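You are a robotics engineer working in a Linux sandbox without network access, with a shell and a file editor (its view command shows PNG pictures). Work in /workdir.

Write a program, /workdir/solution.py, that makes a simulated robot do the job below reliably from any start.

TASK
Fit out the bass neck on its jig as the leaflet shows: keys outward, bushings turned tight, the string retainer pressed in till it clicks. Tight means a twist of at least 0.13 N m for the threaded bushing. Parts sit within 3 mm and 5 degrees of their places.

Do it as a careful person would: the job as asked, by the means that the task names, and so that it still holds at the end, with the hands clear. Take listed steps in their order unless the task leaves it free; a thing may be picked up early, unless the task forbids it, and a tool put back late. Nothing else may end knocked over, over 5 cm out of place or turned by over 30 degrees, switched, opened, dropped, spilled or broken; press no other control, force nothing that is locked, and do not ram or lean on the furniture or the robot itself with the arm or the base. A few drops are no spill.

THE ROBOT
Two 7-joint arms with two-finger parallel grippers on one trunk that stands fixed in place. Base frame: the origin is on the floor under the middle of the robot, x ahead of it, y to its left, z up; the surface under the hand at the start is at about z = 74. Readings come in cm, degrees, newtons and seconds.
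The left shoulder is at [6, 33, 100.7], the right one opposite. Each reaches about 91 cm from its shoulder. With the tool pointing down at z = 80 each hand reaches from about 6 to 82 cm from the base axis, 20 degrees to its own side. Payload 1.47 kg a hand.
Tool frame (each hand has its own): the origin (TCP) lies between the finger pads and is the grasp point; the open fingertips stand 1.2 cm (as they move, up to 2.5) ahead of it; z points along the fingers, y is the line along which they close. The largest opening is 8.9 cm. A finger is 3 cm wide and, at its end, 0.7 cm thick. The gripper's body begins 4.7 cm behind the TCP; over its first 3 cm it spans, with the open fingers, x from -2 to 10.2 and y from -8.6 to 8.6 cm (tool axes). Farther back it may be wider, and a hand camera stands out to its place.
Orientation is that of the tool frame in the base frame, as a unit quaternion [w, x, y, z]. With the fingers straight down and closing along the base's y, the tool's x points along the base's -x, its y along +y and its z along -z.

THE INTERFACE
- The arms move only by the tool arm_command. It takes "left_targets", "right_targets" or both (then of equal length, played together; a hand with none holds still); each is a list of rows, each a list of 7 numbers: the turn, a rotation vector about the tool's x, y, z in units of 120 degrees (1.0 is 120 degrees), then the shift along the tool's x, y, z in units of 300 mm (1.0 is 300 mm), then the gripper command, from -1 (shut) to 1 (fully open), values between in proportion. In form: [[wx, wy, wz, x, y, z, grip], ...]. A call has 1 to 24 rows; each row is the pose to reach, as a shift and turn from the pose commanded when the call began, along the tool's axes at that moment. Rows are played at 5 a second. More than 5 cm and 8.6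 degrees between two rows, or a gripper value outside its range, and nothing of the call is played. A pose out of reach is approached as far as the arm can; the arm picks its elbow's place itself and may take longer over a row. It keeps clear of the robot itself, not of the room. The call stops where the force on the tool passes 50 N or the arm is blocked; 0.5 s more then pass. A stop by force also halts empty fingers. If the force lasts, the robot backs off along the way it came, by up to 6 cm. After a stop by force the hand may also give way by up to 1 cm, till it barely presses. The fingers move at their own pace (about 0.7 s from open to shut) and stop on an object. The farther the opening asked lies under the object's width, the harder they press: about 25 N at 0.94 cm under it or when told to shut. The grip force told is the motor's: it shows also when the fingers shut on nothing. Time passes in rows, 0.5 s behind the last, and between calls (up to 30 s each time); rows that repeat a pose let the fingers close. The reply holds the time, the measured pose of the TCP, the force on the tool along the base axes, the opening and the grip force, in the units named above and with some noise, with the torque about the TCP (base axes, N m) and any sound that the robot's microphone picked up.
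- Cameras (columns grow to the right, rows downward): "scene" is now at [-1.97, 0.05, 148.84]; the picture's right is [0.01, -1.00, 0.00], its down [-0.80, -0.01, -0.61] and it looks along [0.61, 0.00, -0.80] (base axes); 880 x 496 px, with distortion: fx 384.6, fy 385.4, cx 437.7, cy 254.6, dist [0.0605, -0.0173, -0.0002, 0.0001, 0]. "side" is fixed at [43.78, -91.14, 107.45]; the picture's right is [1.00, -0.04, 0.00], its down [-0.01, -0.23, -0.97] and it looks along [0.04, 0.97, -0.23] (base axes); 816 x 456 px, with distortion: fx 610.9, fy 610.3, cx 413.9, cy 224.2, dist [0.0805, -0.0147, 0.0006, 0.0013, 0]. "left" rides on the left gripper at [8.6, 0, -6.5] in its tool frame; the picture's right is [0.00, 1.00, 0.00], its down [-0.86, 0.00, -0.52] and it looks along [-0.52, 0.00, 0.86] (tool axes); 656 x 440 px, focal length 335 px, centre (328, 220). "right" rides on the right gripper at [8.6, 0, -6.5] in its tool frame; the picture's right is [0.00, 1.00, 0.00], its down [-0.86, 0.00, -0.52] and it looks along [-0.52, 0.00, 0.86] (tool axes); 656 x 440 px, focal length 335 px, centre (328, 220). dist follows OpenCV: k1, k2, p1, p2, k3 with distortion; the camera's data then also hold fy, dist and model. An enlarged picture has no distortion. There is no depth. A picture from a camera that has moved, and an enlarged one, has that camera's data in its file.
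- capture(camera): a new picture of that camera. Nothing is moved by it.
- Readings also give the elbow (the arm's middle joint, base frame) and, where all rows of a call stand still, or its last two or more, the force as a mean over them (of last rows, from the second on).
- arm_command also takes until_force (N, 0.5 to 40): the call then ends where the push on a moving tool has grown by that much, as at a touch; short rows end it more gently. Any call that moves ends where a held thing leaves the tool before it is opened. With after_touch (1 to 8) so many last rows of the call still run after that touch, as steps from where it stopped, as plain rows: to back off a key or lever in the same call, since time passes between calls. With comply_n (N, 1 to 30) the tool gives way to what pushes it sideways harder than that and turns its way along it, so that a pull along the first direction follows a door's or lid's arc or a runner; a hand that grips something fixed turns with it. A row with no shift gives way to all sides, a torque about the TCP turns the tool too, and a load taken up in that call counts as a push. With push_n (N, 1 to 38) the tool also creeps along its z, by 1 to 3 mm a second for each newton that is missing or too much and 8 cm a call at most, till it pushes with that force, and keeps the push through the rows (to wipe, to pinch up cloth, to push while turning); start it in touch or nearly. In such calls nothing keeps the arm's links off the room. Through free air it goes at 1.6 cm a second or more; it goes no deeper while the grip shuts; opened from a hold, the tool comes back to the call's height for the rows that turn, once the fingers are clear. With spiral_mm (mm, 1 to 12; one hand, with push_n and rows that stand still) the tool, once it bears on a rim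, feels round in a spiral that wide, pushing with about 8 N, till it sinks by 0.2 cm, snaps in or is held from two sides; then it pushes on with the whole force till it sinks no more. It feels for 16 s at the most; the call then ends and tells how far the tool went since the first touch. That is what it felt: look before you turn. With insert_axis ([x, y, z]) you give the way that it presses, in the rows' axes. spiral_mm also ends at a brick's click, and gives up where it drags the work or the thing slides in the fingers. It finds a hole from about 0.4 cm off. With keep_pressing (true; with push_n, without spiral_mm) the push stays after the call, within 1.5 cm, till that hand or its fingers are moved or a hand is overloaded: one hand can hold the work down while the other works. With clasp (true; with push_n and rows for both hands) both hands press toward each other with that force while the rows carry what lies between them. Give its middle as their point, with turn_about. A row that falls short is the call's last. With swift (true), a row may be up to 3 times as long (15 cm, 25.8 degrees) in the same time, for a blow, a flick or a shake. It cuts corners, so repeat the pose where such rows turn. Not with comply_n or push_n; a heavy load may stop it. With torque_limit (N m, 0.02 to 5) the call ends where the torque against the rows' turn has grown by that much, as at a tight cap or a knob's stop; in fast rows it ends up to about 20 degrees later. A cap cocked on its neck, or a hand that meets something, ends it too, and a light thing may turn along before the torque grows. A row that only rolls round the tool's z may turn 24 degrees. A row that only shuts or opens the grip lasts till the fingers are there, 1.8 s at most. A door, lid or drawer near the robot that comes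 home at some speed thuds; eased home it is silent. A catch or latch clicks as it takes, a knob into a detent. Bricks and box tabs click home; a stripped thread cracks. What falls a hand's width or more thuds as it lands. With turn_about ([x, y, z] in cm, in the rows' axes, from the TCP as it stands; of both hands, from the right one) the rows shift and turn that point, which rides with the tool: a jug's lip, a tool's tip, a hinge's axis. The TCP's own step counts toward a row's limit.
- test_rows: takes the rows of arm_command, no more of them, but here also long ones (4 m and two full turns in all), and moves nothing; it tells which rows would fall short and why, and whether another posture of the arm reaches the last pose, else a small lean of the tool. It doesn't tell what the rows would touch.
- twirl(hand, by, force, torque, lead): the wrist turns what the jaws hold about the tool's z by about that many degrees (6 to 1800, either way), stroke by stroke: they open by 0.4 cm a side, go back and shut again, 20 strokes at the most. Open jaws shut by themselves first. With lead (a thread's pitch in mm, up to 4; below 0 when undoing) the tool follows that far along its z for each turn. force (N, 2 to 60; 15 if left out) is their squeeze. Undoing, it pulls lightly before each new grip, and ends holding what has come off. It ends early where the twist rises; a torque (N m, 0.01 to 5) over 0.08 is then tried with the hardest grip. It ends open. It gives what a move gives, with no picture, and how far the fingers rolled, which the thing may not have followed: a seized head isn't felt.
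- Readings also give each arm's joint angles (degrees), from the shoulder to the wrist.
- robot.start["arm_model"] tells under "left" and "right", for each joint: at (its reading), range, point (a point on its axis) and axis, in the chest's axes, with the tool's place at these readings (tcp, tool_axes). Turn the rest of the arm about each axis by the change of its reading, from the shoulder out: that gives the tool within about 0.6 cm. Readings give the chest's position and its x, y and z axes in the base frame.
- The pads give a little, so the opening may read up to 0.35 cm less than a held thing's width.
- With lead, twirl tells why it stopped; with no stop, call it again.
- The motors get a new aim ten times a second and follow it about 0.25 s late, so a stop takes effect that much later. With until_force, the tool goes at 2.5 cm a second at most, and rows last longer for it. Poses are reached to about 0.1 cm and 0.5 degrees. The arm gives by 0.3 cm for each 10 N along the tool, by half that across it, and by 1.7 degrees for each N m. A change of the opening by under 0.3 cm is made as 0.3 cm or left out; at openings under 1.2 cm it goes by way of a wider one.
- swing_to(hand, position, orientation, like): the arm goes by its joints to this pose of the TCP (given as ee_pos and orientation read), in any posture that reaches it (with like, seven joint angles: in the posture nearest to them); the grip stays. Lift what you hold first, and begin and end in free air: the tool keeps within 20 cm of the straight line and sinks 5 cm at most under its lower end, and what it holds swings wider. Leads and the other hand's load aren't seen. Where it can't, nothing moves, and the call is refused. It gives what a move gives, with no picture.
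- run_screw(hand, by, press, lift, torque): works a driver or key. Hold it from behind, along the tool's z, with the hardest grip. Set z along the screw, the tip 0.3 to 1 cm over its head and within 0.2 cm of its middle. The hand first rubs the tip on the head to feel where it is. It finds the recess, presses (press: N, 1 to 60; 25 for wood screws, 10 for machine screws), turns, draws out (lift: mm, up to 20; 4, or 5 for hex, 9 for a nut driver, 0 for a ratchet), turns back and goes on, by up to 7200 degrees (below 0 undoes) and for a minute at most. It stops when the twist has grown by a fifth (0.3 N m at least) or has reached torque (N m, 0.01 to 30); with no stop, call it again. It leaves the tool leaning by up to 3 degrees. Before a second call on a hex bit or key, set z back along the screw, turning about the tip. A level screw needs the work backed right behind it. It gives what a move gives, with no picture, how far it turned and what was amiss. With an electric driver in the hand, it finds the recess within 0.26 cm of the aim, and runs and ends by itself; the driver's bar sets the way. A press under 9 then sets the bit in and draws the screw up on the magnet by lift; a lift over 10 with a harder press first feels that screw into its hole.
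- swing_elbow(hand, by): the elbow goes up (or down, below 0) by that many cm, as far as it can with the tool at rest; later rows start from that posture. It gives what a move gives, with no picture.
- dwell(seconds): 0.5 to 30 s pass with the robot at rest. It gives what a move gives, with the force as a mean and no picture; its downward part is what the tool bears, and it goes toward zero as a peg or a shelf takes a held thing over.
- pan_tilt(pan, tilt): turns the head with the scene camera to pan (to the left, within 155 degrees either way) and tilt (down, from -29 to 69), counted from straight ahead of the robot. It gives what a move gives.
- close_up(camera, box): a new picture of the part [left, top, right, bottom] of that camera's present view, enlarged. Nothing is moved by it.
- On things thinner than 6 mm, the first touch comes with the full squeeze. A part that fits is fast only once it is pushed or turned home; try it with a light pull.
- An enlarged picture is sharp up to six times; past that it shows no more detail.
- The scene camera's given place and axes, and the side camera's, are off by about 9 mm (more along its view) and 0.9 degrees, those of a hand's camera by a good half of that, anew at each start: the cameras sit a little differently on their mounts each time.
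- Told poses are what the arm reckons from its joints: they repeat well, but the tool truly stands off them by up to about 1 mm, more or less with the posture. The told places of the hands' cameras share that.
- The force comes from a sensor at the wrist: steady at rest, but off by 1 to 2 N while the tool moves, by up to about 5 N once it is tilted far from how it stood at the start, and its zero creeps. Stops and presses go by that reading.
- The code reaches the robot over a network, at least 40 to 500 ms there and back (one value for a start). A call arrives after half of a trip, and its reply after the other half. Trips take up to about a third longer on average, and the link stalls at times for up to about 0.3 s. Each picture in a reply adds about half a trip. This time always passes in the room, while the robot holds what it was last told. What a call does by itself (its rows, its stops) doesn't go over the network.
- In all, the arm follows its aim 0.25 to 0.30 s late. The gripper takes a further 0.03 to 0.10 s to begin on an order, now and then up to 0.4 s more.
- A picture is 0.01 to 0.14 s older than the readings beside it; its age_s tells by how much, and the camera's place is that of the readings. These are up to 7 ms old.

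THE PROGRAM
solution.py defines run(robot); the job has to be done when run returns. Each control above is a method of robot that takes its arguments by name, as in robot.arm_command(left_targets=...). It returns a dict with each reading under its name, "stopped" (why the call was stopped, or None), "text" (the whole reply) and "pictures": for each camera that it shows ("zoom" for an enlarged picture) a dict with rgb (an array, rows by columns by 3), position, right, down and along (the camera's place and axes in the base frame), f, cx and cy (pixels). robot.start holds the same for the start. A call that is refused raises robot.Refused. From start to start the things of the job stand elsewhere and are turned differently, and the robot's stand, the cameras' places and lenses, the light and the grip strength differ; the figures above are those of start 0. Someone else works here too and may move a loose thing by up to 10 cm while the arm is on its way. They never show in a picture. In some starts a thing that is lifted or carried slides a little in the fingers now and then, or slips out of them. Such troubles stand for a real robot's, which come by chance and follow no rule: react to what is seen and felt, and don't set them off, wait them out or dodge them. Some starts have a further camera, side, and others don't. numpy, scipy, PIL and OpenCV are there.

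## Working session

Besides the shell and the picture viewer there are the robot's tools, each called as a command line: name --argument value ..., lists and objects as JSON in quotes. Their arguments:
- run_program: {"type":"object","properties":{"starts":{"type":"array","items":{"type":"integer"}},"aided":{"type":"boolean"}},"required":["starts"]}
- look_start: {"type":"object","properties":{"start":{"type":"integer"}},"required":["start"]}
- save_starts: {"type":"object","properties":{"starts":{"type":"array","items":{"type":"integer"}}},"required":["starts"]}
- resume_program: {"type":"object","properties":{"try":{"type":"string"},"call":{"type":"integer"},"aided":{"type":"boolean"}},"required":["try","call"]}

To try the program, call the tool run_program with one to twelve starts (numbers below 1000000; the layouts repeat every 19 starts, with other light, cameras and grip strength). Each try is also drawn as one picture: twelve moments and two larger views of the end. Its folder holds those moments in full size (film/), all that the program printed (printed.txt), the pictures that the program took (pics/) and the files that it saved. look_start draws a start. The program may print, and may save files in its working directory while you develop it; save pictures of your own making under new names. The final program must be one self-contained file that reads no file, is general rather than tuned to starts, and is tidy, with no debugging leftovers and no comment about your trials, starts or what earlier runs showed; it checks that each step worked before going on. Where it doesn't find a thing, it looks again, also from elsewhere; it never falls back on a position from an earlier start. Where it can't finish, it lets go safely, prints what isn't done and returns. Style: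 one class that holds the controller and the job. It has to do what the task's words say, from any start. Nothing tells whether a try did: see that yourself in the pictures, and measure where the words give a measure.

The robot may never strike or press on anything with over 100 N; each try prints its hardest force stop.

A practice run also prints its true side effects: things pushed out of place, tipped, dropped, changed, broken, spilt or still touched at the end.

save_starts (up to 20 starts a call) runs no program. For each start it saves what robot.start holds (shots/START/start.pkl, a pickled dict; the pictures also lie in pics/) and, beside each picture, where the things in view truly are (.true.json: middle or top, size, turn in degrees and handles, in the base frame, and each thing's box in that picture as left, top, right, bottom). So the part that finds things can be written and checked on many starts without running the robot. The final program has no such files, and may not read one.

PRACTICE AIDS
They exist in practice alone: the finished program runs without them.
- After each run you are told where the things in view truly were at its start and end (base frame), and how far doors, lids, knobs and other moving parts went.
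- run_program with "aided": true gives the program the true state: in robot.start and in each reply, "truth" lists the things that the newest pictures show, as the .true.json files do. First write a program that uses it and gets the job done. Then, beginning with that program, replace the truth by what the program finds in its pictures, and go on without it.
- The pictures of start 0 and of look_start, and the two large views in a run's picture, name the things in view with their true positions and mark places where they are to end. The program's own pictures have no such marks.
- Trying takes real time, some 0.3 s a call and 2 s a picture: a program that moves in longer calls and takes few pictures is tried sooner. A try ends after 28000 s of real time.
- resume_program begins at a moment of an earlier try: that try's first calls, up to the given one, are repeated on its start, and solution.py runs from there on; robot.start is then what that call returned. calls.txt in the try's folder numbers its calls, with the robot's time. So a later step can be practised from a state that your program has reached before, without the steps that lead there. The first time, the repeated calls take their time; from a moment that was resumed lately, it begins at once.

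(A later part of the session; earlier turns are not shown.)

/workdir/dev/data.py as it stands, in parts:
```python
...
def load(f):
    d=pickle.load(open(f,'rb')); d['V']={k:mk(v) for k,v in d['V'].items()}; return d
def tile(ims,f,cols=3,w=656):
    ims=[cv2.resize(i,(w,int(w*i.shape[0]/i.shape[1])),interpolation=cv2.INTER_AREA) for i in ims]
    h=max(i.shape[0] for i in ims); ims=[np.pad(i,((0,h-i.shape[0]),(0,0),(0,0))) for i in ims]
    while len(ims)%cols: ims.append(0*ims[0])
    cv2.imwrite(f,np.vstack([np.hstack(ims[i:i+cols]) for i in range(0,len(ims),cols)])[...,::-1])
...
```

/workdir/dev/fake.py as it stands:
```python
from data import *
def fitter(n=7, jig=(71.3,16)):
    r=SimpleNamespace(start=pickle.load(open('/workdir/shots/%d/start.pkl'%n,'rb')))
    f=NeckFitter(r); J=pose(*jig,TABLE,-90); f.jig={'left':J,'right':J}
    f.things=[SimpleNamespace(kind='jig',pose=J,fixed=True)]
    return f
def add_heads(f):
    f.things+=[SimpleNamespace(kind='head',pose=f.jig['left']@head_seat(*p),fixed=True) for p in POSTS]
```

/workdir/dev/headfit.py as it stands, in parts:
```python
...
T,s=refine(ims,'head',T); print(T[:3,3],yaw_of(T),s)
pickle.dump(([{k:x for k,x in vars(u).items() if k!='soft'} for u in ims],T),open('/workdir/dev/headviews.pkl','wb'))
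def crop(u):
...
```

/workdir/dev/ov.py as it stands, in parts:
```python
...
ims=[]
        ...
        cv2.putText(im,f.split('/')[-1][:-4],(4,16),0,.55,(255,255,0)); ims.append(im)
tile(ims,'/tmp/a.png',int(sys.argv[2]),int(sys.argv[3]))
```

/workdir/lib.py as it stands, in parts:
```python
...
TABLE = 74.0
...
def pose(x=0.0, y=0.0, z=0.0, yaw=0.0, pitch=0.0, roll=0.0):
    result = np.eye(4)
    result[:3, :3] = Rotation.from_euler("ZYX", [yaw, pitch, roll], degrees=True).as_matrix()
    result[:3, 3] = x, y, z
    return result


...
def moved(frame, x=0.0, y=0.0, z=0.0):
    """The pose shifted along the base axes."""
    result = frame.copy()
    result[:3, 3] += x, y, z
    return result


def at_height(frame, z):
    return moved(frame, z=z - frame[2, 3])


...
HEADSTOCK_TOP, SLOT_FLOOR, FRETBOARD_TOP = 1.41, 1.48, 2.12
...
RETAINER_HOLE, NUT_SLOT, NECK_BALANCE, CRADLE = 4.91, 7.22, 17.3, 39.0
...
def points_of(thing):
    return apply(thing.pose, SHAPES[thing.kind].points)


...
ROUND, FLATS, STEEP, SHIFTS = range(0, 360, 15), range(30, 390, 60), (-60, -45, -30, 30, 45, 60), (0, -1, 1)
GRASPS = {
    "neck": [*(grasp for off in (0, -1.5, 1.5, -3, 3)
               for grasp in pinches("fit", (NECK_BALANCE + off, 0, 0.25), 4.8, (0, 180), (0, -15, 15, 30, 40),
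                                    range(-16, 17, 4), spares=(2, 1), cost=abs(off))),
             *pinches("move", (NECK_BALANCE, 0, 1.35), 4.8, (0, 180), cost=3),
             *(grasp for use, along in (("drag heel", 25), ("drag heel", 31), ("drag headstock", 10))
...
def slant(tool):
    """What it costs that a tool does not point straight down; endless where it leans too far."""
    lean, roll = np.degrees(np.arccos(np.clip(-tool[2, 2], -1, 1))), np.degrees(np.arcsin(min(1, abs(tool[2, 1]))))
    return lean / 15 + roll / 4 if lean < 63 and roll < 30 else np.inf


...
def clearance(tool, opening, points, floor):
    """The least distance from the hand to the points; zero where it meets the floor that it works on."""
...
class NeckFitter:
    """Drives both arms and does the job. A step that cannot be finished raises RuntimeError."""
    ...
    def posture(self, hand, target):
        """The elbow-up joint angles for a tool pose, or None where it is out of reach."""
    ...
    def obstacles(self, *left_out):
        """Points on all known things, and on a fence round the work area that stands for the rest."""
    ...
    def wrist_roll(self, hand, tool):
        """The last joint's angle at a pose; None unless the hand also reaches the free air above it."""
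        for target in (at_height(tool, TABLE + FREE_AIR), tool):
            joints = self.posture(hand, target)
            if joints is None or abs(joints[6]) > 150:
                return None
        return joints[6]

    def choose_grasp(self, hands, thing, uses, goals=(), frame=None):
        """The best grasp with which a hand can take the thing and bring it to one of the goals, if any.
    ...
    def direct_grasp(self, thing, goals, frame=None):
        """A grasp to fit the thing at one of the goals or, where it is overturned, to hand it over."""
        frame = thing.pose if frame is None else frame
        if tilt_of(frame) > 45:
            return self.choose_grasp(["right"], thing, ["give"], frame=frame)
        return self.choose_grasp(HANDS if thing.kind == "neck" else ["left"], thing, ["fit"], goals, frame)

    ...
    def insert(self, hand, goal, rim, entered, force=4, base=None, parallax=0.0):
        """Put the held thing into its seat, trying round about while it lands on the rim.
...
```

```bash
cd /workdir; ./lg 40 DROP 190 | grep -v "^ fit spot board\|things" | head -70
```

```text
DROP (10, -4.9, 3.5) [([9.9, -4.9, 1.0], -176.0)]
== survey () call 344
 fit spot retainer [346, 348, 350, 353, 355] sup 0.51 ev 1 [46.57 16.27 74.88] yaw 126.3 tilt 62 d [-0.02 -0.12 -0.03 -5.58 0 2.97]
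 fit spot retainer [346, 348, 350, 353, 355, 357, 359, 362, 364, 366] sup 0.57 ev 10 [46.52 16.31 74.88] yaw 132.0 tilt 62 d [ 0.01 -0.1 0.02 -10.56 0 5.62]
 plan retainer nip left w 1.9 o 2.7 lean 0 roll -0 to [36.28 2.09 74.88] tilt 62 8.7s
 best inspect retainer [368, 370] sup 0.57 ev 2 [46.33 16.39 74.88] yaw -124.5 tilt 62 d [ 0.09 0.09 0.17 -91.4 0 48.6 ]
 fit inspect retainer [368, 370, 372] sup 0.44 ev -3 [46.32 16.39 74.88] yaw -128.8 tilt 62 d [ 0.01 0 0.01 3.79 0 -2.01]
 best fit_loosely retainer [368, 370, 372] sup 0.44 ev -3 [46.36 16.35 75.15] yaw -125.9 tilt 62 d [ -0.17 0.1 0.25 -85.36 10.21 55.96]
 best fit_loosely retainer [368, 370, 372] sup 0.48 ev -1 [46.37 16.34 75.17] yaw -133.5 tilt 62 d [-0.01 0.02 0 4.52 -0.72 -7.43]
 best fit_loosely retainer [368, 370, 372] sup 0.51 ev 1 [46.37 16.33 75.18] yaw -124.0 tilt 62 d [-0.61 0.01 0.01 1.06 -0.39 20.35]
 best fit_loosely retainer [368, 370, 372] sup 0.50 ev -0 [46.38 16.33 75.21] yaw -107.8 tilt 63 d [-0.62 0.02 0.01 0.9 0.36 23.61]
retainer: the retainer is not where it was seen [([9.9, -4.9, 1.0], -176.0)]
== survey () call 372
 fit spot retainer [374, 376, 378, 381, 383, 385, 387, 390, 392, 394] sup 0.76 ev 12 [ 41.31 -19.61 74.4 ] yaw 7.0 tilt 180 d [ 0.06 -0.14 0 0 0 -7. ]
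 plan retainer give right w 0.4 o 1.4 lean 0 roll -0 to [ 41.31 -19.61 74.4 ] tilt 180 0.1s
 best inspect retainer [397, 399] sup 0.37 ev -2 [ 41.43 -19.51 74.88] yaw -2.0 tilt 62 d [ -0.13 0.08 -0.48 9.28 -117.72 5.57]
 fit inspect retainer [397, 399, 401] sup 0.35 ev -3 [ 41.42 -19.56 74.88] yaw -7.9 tilt 62 d [-0.01 -0.05 -0.01 5.18 0 -2.76]
 best fit_loosely retainer [397, 399, 401] sup 0.47 ev -0 [ 41.22 -19.73 74.53] yaw -0.2 tilt 87 d [ 0.11 -0.12 -0.13 1.77 -93.56 9.93]
 best fit_loosely retainer [397, 399, 401] sup 0.43 ev -1 [ 41.21 -19.73 74.58] yaw 0.3 tilt 88 d [-0.05 0.01 -0.01 0.15 1.5 13.96]
 best fit_loosely retainer [397, 399, 401] sup 0.53 ev 0 [ 41.17 -19.85 74.52] yaw -0.1 tilt 89 d [-0.59 -0.14 -0.04 0.34 1.03 -2.41]
 best fit_loosely retainer [397, 399, 401] sup 0.55 ev 1 [ 41.6 -19.68 74.37] yaw -0.2 tilt 89 d [-0.4 0.12 0.42 0.11 -0.39 1.11]
retainer: the retainer is not where it was seen [([9.9, -4.9, 1.0], -176.0)]
== survey () call 401
 best fit_loosely retainer [404, 406, 408, 411, 413, 415, 417, 420, 422, 424] sup 0.25 ev -5 [ 75.93 -24.82 79.1 ] yaw -170.9 tilt 99 d [0 -0.07 -0.24 -9.25 8.95 0.85]
 best fit_loosely retainer [404, 406, 408, 411, 413, 415, 417, 420, 422, 424] sup 0.42 ev -11 [45.71 30.39 76.2 ] yaw 117.6 tilt 93 d [ 0 0.01 -0.1 -7.62 3.39 -0.47]
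 best fit_loosely retainer [404, 406, 408, 411, 413, 415, 417, 420, 422, 424] sup 0.51 ev 1 [45.91 29.69 76.31] yaw -167.7 tilt 50 d [ 0 0.04 0.06 7.27 -12.51 -2.95]
 best fit_loosely retainer [404, 406, 408, 411, 413, 415, 417, 420, 422, 424] sup 0.45 ev -3 [60.13 54.28 75.96] yaw -93.2 tilt 96 d [ 0.24 -0.06 -0.17 3.85 6.49 -12.41]
 best fit_loosely retainer [404, 406, 408, 411, 413, 415, 417, 420, 422, 424] sup 0.38 ev -15 [45.76 26.85 76.09] yaw -117.7 tilt 104 d [ 0.11 0.14 -0.18 7.01 13.3 5.98]
 best fit_loosely retainer [404, 406, 408, 411, 413, 415, 417, 420, 422, 424] sup 0.48 ev -1 [59.98 54.44 75.66] yaw 0.8 tilt 163 d [ 0.01 0.03 0.14 -10.01 13.23 -1.92]
 best fit_loosely retainer [404, 406, 408, 411, 413, 415, 417, 420, 422, 424] sup 0.38 ev -12 [46.21 24.57 76. ] yaw -25.6 tilt 107 d [ 0.2 -0.23 -0.16 4.67 16.9 6.6 ]
 best fit_loosely retainer [404, 406, 408, 411, 413, 415, 417, 420, 422, 424] sup 0.56 ev 3 [59.97 54.43 76.38] yaw -97.5 tilt 52 d [ -0.12 -0.23 -0.01 10.04 -10.33 1.64]
 best fit_loosely retainer [404, 406, 408, 411, 413, 415, 417, 420, 422, 424] sup 0.50 ev 0 [46.08 22.53 76.23] yaw -5.5 tilt 73 d [ 0.04 0.04 -0.03 -18.84 8.59 -7.55]
 best fit_loosely retainer [404, 406, 408, 411, 413, 415, 417, 420, 422, 424] sup 0.40 ev -10 [46.23 22.68 76.21] yaw 13.7 tilt 91 d [-0.01 0.1 -0.05 6.3 1.07 -1.68]
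 best fit_loosely retainer [404, 406, 408, 411, 413, 415, 417, 420, 422, 424] sup 0.36 ev -12 [56.56 22.54 75.9 ] yaw 32.9 tilt 55 d [ 0.41 0.12 -0.03 -15.94 -9.07 -1.19]
 best fit_loosely retainer [404, 406, 408, 411, 413, 415, 417, 420, 422, 424] sup 0.54 ev 2 [45.87 27.52 76.1 ] yaw 172.5 tilt 50 d [ 0.19 0 -0.01 -19.11 -14.93 -5.81]
 best fit_loosely retainer [404, 406, 408, 411, 413, 415, 417, 420, 422, 424] sup 0.49 ev -1 [45.95 24.82 76.36] yaw -160.2 tilt 40 d [ -0.03 -0.12 0.12 -0.49 -21.83 -0.9 ]
 best fit_loosely retainer [404, 406, 408, 411, 413, 415, 417, 420, 422, 424] sup 0.28 ev -6 [ 67.99 -25.15 78.51] yaw 3.2 tilt 76 d [ 0.59 -0.26 0.05 -3.21 -14.12 0.18]
 best fit_loosely retainer [404, 406, 408, 411, 413, 415, 417, 420, 422, 424] sup 0.48 ev -0 [76.17 54.68 79.17] yaw -56.5 tilt 54 d [ 0.02 -0.07 0.01 20.61 -10.34 1.82]
 best fit_loosely retainer [404, 406, 408, 411, 413, 415, 417, 420, 422, 424] sup 0.53 ev 1 [ 76.14 -25.17 78.71] yaw -92.2 tilt 59 d [ 0.55 -0.01 0.04 -8.54 -3.07 0.67]
 best fit_loosely retainer [404, 406, 408, 411, 413, 415, 417, 420, 422, 424] sup 0.36 ev -17 [46.3 22.56 75.49] yaw 1.3 tilt 168 d [-0.18 0.03 0.31 8.72 -8.07 -1.88]
 best fit_loosely retainer [404, 406, 408, 411, 413, 415, 417, 420, 422, 424] sup 0.49 ev -1 [52.91 -2.08 79.05] yaw -0.2 tilt 64 d [0.15 0.05 0.02 1.02 1.79 1.49]
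 best fit_loosely retainer [404, 406, 408, 411, 413, 415, 417, 420, 422, 424] sup 0.37 ev -14 [46.09 29.66 75.57] yaw -4.3 tilt 175 d [ 0.03 0 0.23 -4.68 -1.19 4.38]
 best fit_loosely retainer [404, 406, 408, 411, 413, 415, 417, 420, 422, 424] sup 0.39 ev -11 [57.02 26.63 75.77] yaw -72.5 tilt 103 d [ 0.43 0.13 -0.25 -7.13 12.65 -3.44]
 best fit_loosely retainer [404, 406, 408, 411, 413, 415, 417, 420, 422, 424] sup 0.36 ev -15 [46.06 24.3 75.82] yaw -2.5 tilt 164 d [ 0.18 -0.36 -0.02 11.33 10.87 3.54]
 best fit_loosely retainer [404, 406, 408, 411, 413, 415, 417, 420, 422, 424] sup 0.28 ev -4 [ 72.59 -24.91 79.12] yaw -177.8 tilt 80 d [ -0.02 0.02 -0.15 -2.6 -10.58 -3.76]
 best fit_loosely retainer [404, 406, 408, 411, 413, 415, 417, 420, 422, 424] sup 0.51 ev 0 [76.21 54.71 79.25] yaw -119.0 tilt 97 d [-0.15 0.03 0.01 -0.95 7.03 -0.28]
 best fit_loosely retainer [404, 406, 408, 411, 413, 415, 417, 420, 422, 424] sup 0.39 ev -9 [56.24 22.33 75.98] yaw -179.6 tilt 70 d [ 0.22 0.01 -0.06 -22.28 -22.33 -8.43]
 best fit_loosely retainer [404, 406, 408, 411, 413, 415, 417, 420, 422, 424] sup 0.36 ev -13 [49.67 10.9 79.1 ] yaw -84.3 tilt 59 d [ 0.12 -0.03 0.05 -0.56 -3.07 10.42]
 best fit_loosely retainer [404, 406, 408, 411, 413, 415, 417, 420, 422, 424] sup 0.40 ev -12 [46.1 27.55 75.79] yaw 0.2 tilt 174 d [ 0.02 0.01 0.01 6.3 -1.01 -0.27]
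 best fit_loosely retainer [404, 406, 408, 411, 413, 415, 417, 420, 422, 424] sup 0.38 ev -11 [56.36 22.63 75.5 ] yaw -4.0 tilt 165 d [ -0.12 0.22 0.3 6.17 -13.13 3.28]
 best fit_loosely retainer [404, 406, 408, 411, 413, 415, 417, 420, 422, 424] sup 0.53 ev 2 [52.76 1.85 78.93] yaw 1.1 tilt 41 d [ 0.19 -0.02 -0.17 -0.05 -20.78 1.71]
 best fit_loosely retainer [404, 406, 408, 411, 413, 415, 417, 420, 422, 424] sup 0.36 ev -13 [57. 26.76 76.14] yaw 78.1 tilt 50 d [ 0.21 0.28 0.1 -2.14 -11.73 11.2 ]
 best fit_loosely retainer [404, 406, 408, 411, 413, 415, 417, 420, 422, 424] sup 0.31 ev -4 [ 69.47 -24.87 79.08] yaw -8.4 tilt 92 d [ 0.02 0.02 0.03 8.4 1.93 -1.15]
 best fit_loosely retainer [404, 406, 408, 411, 413, 415, 417, 420, 422, 424] sup 0.56 ev 1 [ 72.78 -25.2 78.63] yaw -89.6 tilt 59 d [ 0.63 0.08 0.03 0.08 -3.01 0.9 ]
 best fit_loosely retainer [404, 406, 408, 411, 413, 415, 417, 420, 422, 424] sup 0.50 ev 0 [49.19 1.9 79.02] yaw 165.4 tilt 58 d [ 0.14 -0.03 -0.06 12.35 -3.42 -7.89]
 best fit_loosely retainer [404, 406, 408, 411, 413, 415, 417, 420, 422, 424] sup 0.25 ev -5 [ 70.91 -24.86 79.41] yaw -175.4 tilt 72 d [ -0.31 -0.03 0.03 -4.81 -18.08 -0.98]
 best fit_loosely retainer [404, 406, 408, 411, 413, 415, 417, 420, 422, 424] sup 0.30 ev -4 [ 73.88 -24.75 79.3 ] yaw -168.4 tilt 97 d [ -0.2 -0.14 0.31 -11.58 6.9 -0.21]
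 best fit_loosely retainer [404, 406, 408, 411, 413, 415, 417, 420, 422, 424] sup 0.37 ev -14 [52.36 10.94 79.24] yaw -94.4 tilt 60 d [-0.02 -0.08 0.07 2. -2.11 -5.42]
 best fit_loosely retainer [404, 406, 408, 411, 413, 415, 417, 420, 422, 424] sup 0.27 ev -7 [ 66.84 -25.52 78.07] yaw -175.9 tilt 80 d [ 1.03 0.62 -0.4 -3.95 -10.28 1.81]
 best fit_loosely retainer [404, 406, 408, 411, 413, 415, 417, 420, 422, 424] sup 0.61 ev 7 [ 41.22 -15.02 74.62] yaw 6.2 tilt 155 d [ 0.27 0.32 -0.22 -24.5 6.1 -7.14]
 best fit_loosely retainer [404, 406, 408, 411, 413, 415, 417, 420, 422, 424] sup 0.44 ev -4 [61.05 54.97 74.65] yaw 47.1 tilt 97 d [ 0.15 -0.09 0.06 2.92 7.41 -0.49]
 best fit_loosely retainer [404, 406, 408, 411, 413, 415, 417, 420, 422, 424] sup 0.31 ev -17 [56.25 29.64 76.31] yaw -152.5 tilt 106 d [-0.11 -0.01 -0.07 -7.84 16.41 1.57]
 best fit_loosely retainer [404, 406, 408, 411, 413, 415, 417, 420, 422, 424] sup 0.54 ev 1 [ 74.77 -25.26 78.56] yaw -89.7 tilt 59 d [ 0.73 0.08 0.04 0.26 -2.88 1.08]
 best fit_loosely retainer [404, 406, 408, 411, 413, 415, 417, 420, 422, 424] sup 0.56 ev 4 [49.07 -2.02 78.95] yaw 178.6 tilt 65 d [ 0.21 0.01 -0.11 -3.15 2.37 -9.34]
 best fit_loosely retainer [404, 406, 408, 411, 413, 415, 417, 420, 422, 424] sup 0.29 ev -5 [ 76.32 -24.67 78.85] yaw 3.2 tilt 162 d [ -0.07 0.16 -0.15 -14.67 -10.9 -1.77]
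 best fit_loosely retainer [404, 406, 408, 411, 413, 415, 417, 420, 422, 424] sup 0.46 ev -6 [46.85 14.72 75.05] yaw -111.5 tilt 88 d [-0.25 0.22 -0.2 1.59 -1.94 3.74]
 best fit_loosely retainer [404, 406, 408, 411, 413, 415, 417, 420, 422, 424] sup 0.47 ev -2 [46.34 28.9 75.94] yaw -95.4 tilt 82 d [ 0.26 0.03 0.21 4.33 -7.18 -14.94]
 best fit_loosely retainer [404, 406, 408, 411, 413, 415, 417, 420, 422, 424] sup 0.40 ev -7 [51.09 53.4 75.08] yaw -53.1 tilt 93 d [-0.28 0.15 0.04 -6.98 3.13 3.57]
 best fit_loosely retainer [404, 406, 408, 411, 413, 415, 417, 420, 422, 424] sup 0.34 ev -20 [52.7 1.85 78.72] yaw -0.2 tilt 177 d [-0.2 -0.06 -0.02 -2.45 -1.1 0.23]
 best fit_loosely retainer [404, 406, 408, 411, 413, 415, 417, 420, 422, 424] sup 0.33 ev -21 [44.55 25.66 76.53] yaw -83.3 tilt 68 d [-0.18 0.1 0.19 -8.72 5.18 -2.76]
```

```bash
cd /workdir; cat dev/ov.py; ./lg 40 DROP 190 | grep -v "^ fit spot board\|things\|fit_loosely" | tail -22; R=runs/040_start40; cd dev; cat > /tmp/m.py <<'E'
import sys; sys.path.insert(0,'/workdir/dev')
from data import *
R=sys.argv[1]; ims=[]
for n in sys.argv[4:]:
    im=pickle.load(open('/workdir/runs/%s/v%03d.pkl'%(R,int(n)),'rb'))['rgb'].copy(); cv2.putText(im,n,(5,25),0,.8,(255,255,0),2); ims.append(im)
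tile(ims,'/tmp/a.png',int(sys.argv[2]),int(sys.argv[3]))
E
python3 /tmp/m.py 040_start40 3 560 368 370 372
```

```text
# ov.py rundir out cols w item...   item = fit file prefix (f045_head_0) or view (v045)
from data import *
R=sys.argv[1]; R=R if '/' in R else glob.glob('/workdir/runs/%03d_start%s'%(int(R.split(':')[0]),R.split(':')[1] if ':' in R else '*'))[0]
ims=[]
for it in sys.argv[4:]:
    for f in sorted(glob.glob(R+'/'+it+'*.pkl')):
        d=pickle.load(open(f,'rb'))
        if it[0]=='v': im=d['rgb'].copy()
        else:
            v=mk(pickle.load(open(R+'/v%03d.pkl'%d['views'][-1],'rb'))); im=draw(v,d['kind'],d['T'],others=d['others'])
        cv2.putText(im,f.split('/')[-1][:-4],(4,16),0,.55,(255,255,0)); ims.append(im)
tile(ims,'/tmp/a.png',int(sys.argv[2]),int(sys.argv[3]))
 fit inspect retainer [513, 515, 517] sup 0.33 ev -5 [41.66 -6.91 74.4 ] yaw 0.4 tilt 180 d [ 0.03 0.07 0 0 0 -8.87]
 best inspect retainer [520, 522] sup 0.21 ev -5 [42.14 -2.73 74.88] yaw 92.3 tilt 62 d [ -0.55 0.08 -0.35 -85.26 -96.73 -59.28]
 fit inspect retainer [520, 522, 524] sup 0.24 ev -6 [42.21 -2.61 74.88] yaw 88.5 tilt 62 d [ 0.06 -0.07 0.1 3.29 0 -1.75]
 best inspect retainer [527, 529] sup 0.45 ev -1 [ 41.69 -11.03 74.4 ] yaw 14.9 tilt 180 d [-0.32 0.29 0.12 -5.33 -4.19 -3. ]
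 fit inspect retainer [527, 529, 531] sup 0.43 ev -2 [ 41.7 -11.04 74.4 ] yaw 21.8 tilt 180 d [-0.01 -0.01 0 0 0 -6.88]
 best inspect retainer [534, 536] sup 0.00 ev -0 [48.8 28.56 74.4 ] yaw -0.0 tilt 180 d [ -1.42 -0.28 3.84 3.55 -17.44 -0.67]
 fit inspect retainer [534, 536, 538] sup 0.00 ev -0 [48.8 28.56 74.4 ] yaw -0.0 tilt 180 d [0. 0 0. 0 0. 0.]
 best inspect retainer [541, 543] sup 0.36 ev -3 [ 41.48 -15.41 74.4 ] yaw -8.0 tilt 180 d [-0.21 -0.39 0.11 18.16 -7.34 16.89]
 fit inspect retainer [541, 543, 545] sup 0.31 ev -6 [ 41.29 -15.37 74.4 ] yaw -8.3 tilt 180 d [0.19 0.01 0 0. 0 0.28]
retainer: no retainer was found [([9.9, -4.9, 1.0], -176.0)]
== survey () call 545
 fit spot retainer [548, 550, 552, 555, 557] sup 0.60 ev 7 [46.48 16.48 74.88] yaw -67.5 tilt 62 d [ -0.05 0.03 -0.1 -19.89 0 10.58]
 plan retainer nip left w 2.1 o 2.9 lean 0 roll -0 to [36.28 2.09 74.88] tilt 62 9.5s
 best inspect retainer [560, 562] sup 0.66 ev 5 [46.35 16.35 74.88] yaw -75.3 tilt 62 d [ 0.04 -0.17 0.07 6.91 0 -3.67]
 fit inspect retainer [560, 562, 564] sup 0.54 ev 2 [46.3 16.33 74.88] yaw -79.6 tilt 62 d [ 0 -0.05 0 3.82 0 -2.03]
 plan retainer rake left w 0.0 o 0.0 lean 0 roll 0 to [42.83 16.23 75.53] tilt 1 9.0s
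 fit take retainer [567] sup 0.95 ev 6 [46.34 16.23 75.53] yaw -86.8 tilt 1 d [-0.01 0.01 0 0. 0.01 -0.44]
#568 1879s move<rake l n=2 [46.33 16.23 79.01] yaw 134.5 tilt 0.0 w 0.00 F [1.2, -0.1, 0.1] 
#569 1881s move<rake l n=13 {'uf': 3} [46.35 16.2 78.49] yaw 134.5 tilt 0.0 w 0.00 F [1.1, -0.1, 0.2] r9 TOUCH
#570 1885s move<rake l n=16 {'uf': 10} [42.81 16.23 78.54] yaw 135.0 tilt 0.1 w 0.00 F [1.2, -0.1, -0.1] 
retainer: the retainer could not be gripped and was raked out [([7.9, -5.9, 0.8], -95.0)]
STUCK
```

View /tmp/a.png

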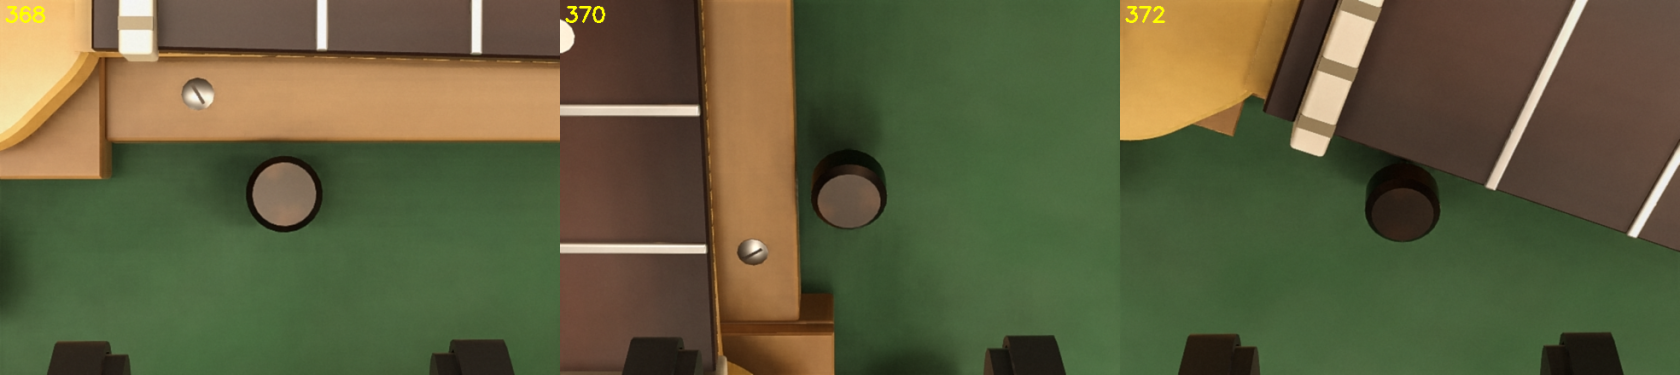

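```bash
cd /workdir/dev; cat > /tmp/d.py <<'E'
import sys; sys.path.insert(0,'/workdir/dev')
from fake import *
f=fitter(2,(51.3,26)); s=pickle.load(open('/workdir/runs/034_start40/state314.pkl','rb')); vars(f).update(s)
th=[t for t in f.things if t.kind=='retainer'][0]
for T in (pose(46.33,16.23,75.53,-86.8,1.0), pose(46.33,16.23,75.6,-86.8), pose(40.33,16.23,75.53,-86.8,1.0)):
    th.pose=T
    neck=f.fitted['neck']; goals=[neck.pose@pose(RETAINER_HOLE,0,HEADSTOCK_TOP+.7,t) for t in ROUND]
    ob=f.obstacles(th); own=points_of(th)
    for g in [g for g in GRASPS['retainer'] if g.use=='fit'][:12:2]:
        tool=T@g.hold
        print(round(clearance(tool,g.opening,ob,TABLE),2),[round(clearance(moved(tool,z=z),g.opening,own,TABLE),2) for z in (0,.7,1.4)],f.wrist_roll('left',tool))
    print(f.direct_grasp(th,goals))
E
python3 /tmp/d.py | cut -c1-200; cd ..; ./lg 40 "survey () call 545" 190 | grep -v "^ fit spot board" | head -12
```

```text
0.0 [np.float64(0.5), np.float64(0.59), np.float64(1.08)] 117.53202500366217
0.0 [np.float64(0.5), np.float64(0.58), np.float64(1.08)] 132.53346679744794
0.0 [np.float64(0.5), np.float64(0.58), np.float64(1.07)] 147.53523825567072
0.0 [np.float64(0.5), np.float64(0.58), np.float64(1.07)] None
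0.0 [np.float64(0.5), np.float64(0.58), np.float64(1.07)] None
0.17 [np.float64(0.5), np.float64(0.58), np.float64(1.07)] None
None
0.0 [np.float64(0.5), np.float64(0.59), np.float64(1.08)] 115.76793886706452
0.0 [np.float64(0.5), np.float64(0.59), np.float64(1.08)] 130.76935788863875
0.0 [np.float64(0.5), np.float64(0.59), np.float64(1.08)] 145.77112388955925
0.0 [np.float64(0.5), np.float64(0.59), np.float64(1.08)] None
0.0 [np.float64(0.5), np.float64(0.59), np.float64(1.08)] None
0.21 [np.float64(0.5), np.float64(0.59), np.float64(1.08)] None
None
3.55 [np.float64(0.5), np.float64(0.59), np.float64(1.08)] 121.1316740134427
3.48 [np.float64(0.5), np.float64(0.58), np.float64(1.08)] 136.13339757472068
3.6 [np.float64(0.5), np.float64(0.58), np.float64(1.07)] None
3.8 [np.float64(0.5), np.float64(0.58), np.float64(1.07)] None
3.89 [np.float64(0.5), np.float64(0.58), np.float64(1.07)] None
3.72 [np.float64(0.5), np.float64(0.58), np.float64(1.07)] None
None
== survey () call 545
 fit spot retainer [548, 550, 552, 555, 557] sup 0.60 ev 7 [46.48 16.48 74.88] yaw -67.5 tilt 62 d [ -0.05 0.03 -0.1 -19.89 0 10.58]
 things [('board', [41.5, -11.3], 89), ('retainer', [46.5, 16.5], -67)]
 plan retainer nip left w 2.1 o 2.9 lean 0 roll -0 to [36.28 2.09 74.88] tilt 62 9.5s
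 best inspect retainer [560, 562] sup 0.66 ev 5 [46.35 16.35 74.88] yaw -75.3 tilt 62 d [ 0.04 -0.17 0.07 6.91 0 -3.67]
 fit inspect retainer [560, 562, 564] sup 0.54 ev 2 [46.3 16.33 74.88] yaw -79.6 tilt 62 d [ 0 -0.05 0 3.82 0 -2.03]
 best fit_loosely retainer [560, 562, 564] sup 0.49 ev -1 [46.34 16.2 75.46] yaw -78.4 tilt 59 d [-0.41 -0.24 0.46 7.88 -3.06 -8.23]
 best fit_loosely retainer [560, 562, 564] sup 0.56 ev 3 [46.37 16.19 75.61] yaw -73.1 tilt 51 d [ -0.12 0.02 0.09 -13.91 -11.12 -10.06]
 best fit_loosely retainer [560, 562, 564] sup 0.64 ev 5 [46.37 16.18 75.58] yaw -75.9 tilt 29 d [ -0.57 0.01 -0.01 3.44 -23.47 -0.81]
 best fit_loosely retainer [560, 562, 564] sup 0.96 ev 16 [46.33 16.23 75.53] yaw -70.4 tilt 0 d [ -0.63 -0.01 -0.07 15.51 -24.46 8.98]
 best fit_loosely retainer [560, 562, 564] sup 0.96 ev 16 [46.33 16.23 75.53] yaw -86.3 tilt 1 d [ -0.6 0 0 -0.28 0.09 -15.91]
 plan retainer rake left w 0.0 o 0.0 lean 0 roll 0 to [42.83 16.23 75.53] tilt 1 9.0s
```

```bash
cd /workdir/dev; cat >> /tmp/d.py <<'E'
print('---')
g=[g for g in GRASPS['retainer'] if g.use=='fit'][0]
print([f.wrist_roll('left',goal@g.hold) for goal in goals[::3]], [slant(goal@g.hold) for goal in goals[::6]], slant(th.pose@g.hold), g.cost, f.tried)
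print(neck.pose)
E
python3 /tmp/d.py | sed -n '/---/,$p' | cut -c1-400
```

```text
---
[np.float64(104.61572759786361), np.float64(149.61988260749706), None, np.float64(-120.3705047788941), np.float64(-75.37067902346453), np.float64(-30.374833926765916), np.float64(14.619464321859482), np.float64(59.61555474626638)] [np.float64(0.0), np.float64(0.0), np.float64(0.0), np.float64(0.0)] 0.06666666666666002 -0.5 []
[[-0.    1.    0.   51.29]
 [-1.   -0.    0.   26.09]
 [ 0.    0.    1.   76.6 ]
 [ 0.    0.    0.    1.  ]]
```

```bash
cd /workdir/dev; cat >> /tmp/d.py <<'E'
print('+++')
import inspect as I
print(I.getsource(NeckFitter.choose_grasp))
print(f.choose_grasp(['left'],th,['fit'],goals))
print(f.choose_grasp(['left'],th,['fit']))
print(f.wrist_roll('left',th.pose@g.hold), f.posture('left',th.pose@g.hold), f.posture('left',at_height(th.pose@g.hold,88)))
E
python3 /tmp/d.py | sed -n '/+++/,$p' | cut -c1-200
```

```text
+++
    def choose_grasp(self, hands, thing, uses, goals=(), frame=None):
        """The best grasp with which a hand can take the thing and bring it to one of the goals, if any.

        The thing lies at the frame if one is given. The grasp names its hand and its goal; it is
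        None where there is no way. A grasp that has failed counts for less, and is left out after twice.
        """
        frame = thing.pose if frame is None else frame
        obstacles, own = self.obstacles(thing), apply(frame, SHAPES[thing.kind].points)
        floor = TABLE + off_table(thing.kind, frame)
        rough = "nip" in uses or "rake" in uses
        options = [(grasp.cost + slant(frame @ grasp.hold), grasp)
                   for grasp in (rough_grasps(thing) if rough else GRASPS[thing.kind]) if grasp.use in uses]
        best, least = None, np.inf
        for cost, grasp in sorted(options, key=lambda option: option[0]):
            if cost >= least:
                break
            tool = frame @ grasp.hold
            ends = [goal for goal in goals or [frame] if slant(goal @ grasp.hold) < np.inf]
            room = clearance(tool, grasp.opening, obstacles, floor) if ends else 0
            grazes = (clearance(moved(tool, z=z), grasp.opening, own, floor) < 0.06 for z in (0, 0.7, 1.4))
            if room < 0.08 or grasp.width and any(grazes):
                continue
            if rough or "move" in uses:
                ends = [goal for goal in ends if clearance(goal @ grasp.hold, grasp.opening, obstacles, TABLE) > 0.08]
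            for rank, hand in enumerate(hands):
                failures = sum(hand == other and norm(between(tool, each) * [1, 1, 1, 0.05, 0.05, 0.05]) < 1
                               for other, each in self.tried)
                extra = rank / 2 + 4 * max(0, 0.6 - room) + (1.5 * failures if failures < 2 else np.inf)
                first = self.wrist_roll(hand, tool) if ends and cost + extra < least else None
                for goal in [] if first is None else ends:
                    last = self.wrist_roll(hand, goal @ grasp.hold)
                    total = np.inf if last is None else cost + extra + abs(last - first) / 150 + abs(last) / 500
                    if total < least:
                        best, least = SimpleNamespace(**vars(grasp), hand=hand, goal=goal, total=total), total
        return best

None
None
121.1316740134427 [ 26.31   5.63   0.   146.75  -1.85  28.12 121.13] [ 26.48  -9.12   0.   142.21  -1.19  47.41 120.48]
```

```bash
cd /workdir; wc -l src/*.py; cat build.sh; diff -ru src_v3 src | head -400
```

```text
  100 src/a_geometry.py
  194 src/b_shapes.py
  314 src/c_vision.py
  111 src/c_zgrasps.py
  192 src/d_motion.py
  124 src/e_finding.py
  368 src/f_handling.py
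  175 src/g_job.py
 1578 total
#!/bin/sh
# build.sh [dev files]: solution.py = src/*.py + the dev files given
cd /workdir; cat src/*.py "$@" > solution.py; cat src/*.py > lib.py; python3 -c "import solution"
diff -ru src_v3/c_zgrasps.py src/c_zgrasps.py
--- src_v3/c_zgrasps.py	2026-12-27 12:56:02.559181059 +0000
+++ src/c_zgrasps.py	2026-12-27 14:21:45.879483532 +0000
@@ -52,6 +52,21 @@
                  *pinches("move", (0, 0, -0.6), 2.0, ROUND, [0], (-90, 90), SHIFTS, depth=0.5, cost=4)]}
 
 
+def rough_grasps(thing):
+    """For a small thing in a tight place: ways to nip it across its outline as it lies, or to rake it by its top."""
+    points, asides = points_of(thing), (0, -0.6, 0.6, -1.2, 1.2)
+    middle = points.mean(axis=0)
+    grasps = pinches("rake", (*middle[:2], points[:, 2].max()), 0, ROUND, asides=asides, spares=[0])
+    for yaw, depth in product(ROUND, (0.5, 0.25)):
+        line = downward(0, 0, 0, yaw)[:3, 1]
+        across = (points - middle) @ line
+        grasps += pinches("nip", middle + line * (across.min() + across.max()) / 2, np.ptp(across), [yaw],
+                          (0, -30, 30), [0], asides, depth, (0.8, 0.4), -4 * depth)
+    for grasp in grasps:
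+        grasp.hold = inv(thing.pose) @ grasp.hold
+    return grasps
+
+
 def slant(tool):
     """What it costs that a tool does not point straight down; endless where it leans too far."""
     lean, roll = np.degrees(np.arccos(np.clip(-tool[2, 2], -1, 1))), np.degrees(np.arcsin(min(1, abs(tool[2, 1]))))
@@ -78,6 +93,13 @@
     return max(shifts, key=lambda shift: min(tree.query(points[:, :2] + shift)[0].min(), 0.5) - 0.05 * norm(shift))
 
 
+def open_ways(points, obstacles):
+    """Level shifts that lead a thing's points away from the obstacles' points beside it, the best first."""
+    beside = (obstacles[:, 2] > points[:, 2].min() + 0.2) & (obstacles[:, 2] < points[:, 2].max() + 0.4)
+    tree, middle = KDTree(obstacles[beside, :2]), points[:, :2].mean(axis=0)
+    return sorted(circle(3.5), key=lambda shift: -tree.query(middle + np.linspace(shift / 4, shift, 8))[0].min())
+
+
 def headroom(load, obstacles, margin):
     """How far the load's points must be raised to pass over the obstacles' points by the margin."""
     low, high = load[:, :2].min(axis=0) - 1, load[:, :2].max(axis=0) + 1
diff -ru src_v3/f_handling.py src/f_handling.py
--- src_v3/f_handling.py	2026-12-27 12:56:02.559151499 +0000
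+++ src/f_handling.py	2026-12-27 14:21:45.881209445 +0000
@@ -26,7 +26,9 @@
         frame = thing.pose if frame is None else frame
         obstacles, own = self.obstacles(thing), apply(frame, SHAPES[thing.kind].points)
         floor = TABLE + off_table(thing.kind, frame)
-        options = [(grasp.cost + slant(frame @ grasp.hold), grasp) for grasp in GRASPS[thing.kind] if grasp.use in uses]
+        rough = "nip" in uses or "rake" in uses
+        options = [(grasp.cost + slant(frame @ grasp.hold), grasp)
+                   for grasp in (rough_grasps(thing) if rough else GRASPS[thing.kind]) if grasp.use in uses]
         best, least = None, np.inf
         for cost, grasp in sorted(options, key=lambda option: option[0]):
             if cost >= least:
@@ -37,7 +39,7 @@
             grazes = (clearance(moved(tool, z=z), grasp.opening, own, floor) < 0.06 for z in (0, 0.7, 1.4))
             if room < 0.08 or grasp.width and any(grazes):
                 continue
-            if "move" in uses:
+            if rough or "move" in uses:
                 ends = [goal for goal in ends if clearance(goal @ grasp.hold, grasp.opening, obstacles, TABLE) > 0.08]
             for rank, hand in enumerate(hands):
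                 failures = sum(hand == other and norm(between(tool, each) * [1, 1, 1, 0.05, 0.05, 0.05]) < 1
@@ -87,6 +89,11 @@
             if grasp:
                 grasp.use = "move"
                 return grasp
+        if thing.kind != "neck":
+            raked = [moved(thing.pose, *shift) for shift in open_ways(points_of(thing), self.obstacles(thing))[:2]]
+            for use, places in (("nip", sum(self.free_places(thing)[-3:], [])), ("rake", raked)):
+                if grasp := places and self.choose_grasp(HANDS, thing, [use], places):
+                    return grasp
         self.tried.clear()
         raise RuntimeError(f"neither hand can get at the {thing.kind}")
 
@@ -126,14 +133,18 @@
         if fit.support < 0.45:
             raise RuntimeError(f"the {thing.kind} has moved")
         thing.pose = fit.pose
+        if grasp.use == "rake":
+            self.rake(hand, thing.pose @ grasp.hold, grasp.goal @ grasp.hold)
+            raise RuntimeError(f"the {thing.kind} could not be gripped and was raked out")
         if not self.move(hand, thing.pose @ grasp.hold, until_force=5):
             raise RuntimeError(f"the fingers met something over the {thing.kind}")
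-        self.grip(hand, 0)
+        width = self.grip(hand, 0)
+        width = max(width, 0.6) if grasp.use == "nip" else grasp.width
         shift, origin = np.zeros(2), []
         if not off_table(thing.kind, thing.pose):
             shift = way_out(points_of(thing), self.obstacles(thing))
             origin = [moved(thing.pose, *shift)]
-        self.held[hand] = SimpleNamespace(thing=thing, width=grasp.width, pose=inv(grasp.hold), origin=origin)
+        self.held[hand] = SimpleNamespace(thing=thing, width=width, pose=inv(grasp.hold), origin=origin)
         self.check_hold(hand)
         start = self.aim[hand]
         sideways = [moved(start, z=0.15), moved(start, *shift, 0.15)] if shift.any() else []
@@ -143,6 +154,12 @@
         self.ruled_out.clear()
         return grasp
 
+    def rake(self, hand, start, end):
+        """Set the shut fingertips lightly on a thing and draw them level from one tool pose to another."""
+        self.move(hand, moved(start, z=0.6))
+        self.move(hand, moved(start, z=-0.5), pace=0.1, until_force=3)
+        self.move(hand, at_height(end, self.aim[hand][2, 3]), pace=0.25, until_force=10)
+
     def check_hold(self, hand):
         held = self.held[hand]
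         held.thing.pose = self.tool(hand) @ held.pose
@@ -301,8 +318,12 @@
             self.carry("right", moved(thing.pose, *(place - thing.pose[:3, 3])))
         self.carry("right", giving @ held.pose)
         facing = giving @ pose(0, 0, 0, 180, -turn)
-        grasp = min((each for each in GRASPS[thing.kind] if each.use == "fit"),
-                    key=lambda each: norm(between(facing, thing.pose @ each.hold)[3:]))
+
+        def facing_grasp():
+            return min((each for each in GRASPS[thing.kind] if each.use == "fit"),
+                       key=lambda each: norm(between(facing, thing.pose @ each.hold)[3:]))
+
+        grasp = facing_grasp()
         self.grip("left", grasp.width + 1.8)
         self.swing("left", thing.pose @ grasp.hold @ pose(0, 3, -7))
         views = [self.look("left", thing.pose[:3, 3], LOOSE[thing.kind].span)]
@@ -310,8 +331,11 @@
         views.append(self.look("left", thing.pose[:3, 3], LOOSE[thing.kind].span))
         self.check_hold("right")
         fingers = [(self.tool("right"), [box_planes(*box) for box in hand_boxes(held.width)], 0.08)]
-        starts = [thing.pose, *(moved(thing.pose, *giving[:3, 2] * slide) for slide in (0.3, 0.6))]
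+        starts = [moved(thing.pose, *giving[:3, 2] * slide) @ pose(yaw=spin) for slide in (0, 0.3, 0.6)
+                  for spin in (range(-24, 36, 12) if thing.kind == "bushing" else [0])]
         fit = best_fit(views, thing.kind, starts, (0.3, 0.3, 0.3, 4, 4, 4), 0.4, fingers)
+        thing.pose = fit.pose
+        grasp = facing_grasp()
         if fit.support < 0.5 or not self.move("left", fit.pose @ grasp.hold, until_force=4):
             raise RuntimeError(f"the {thing.kind} could not be handed over")
         self.grip("left", 0)
```

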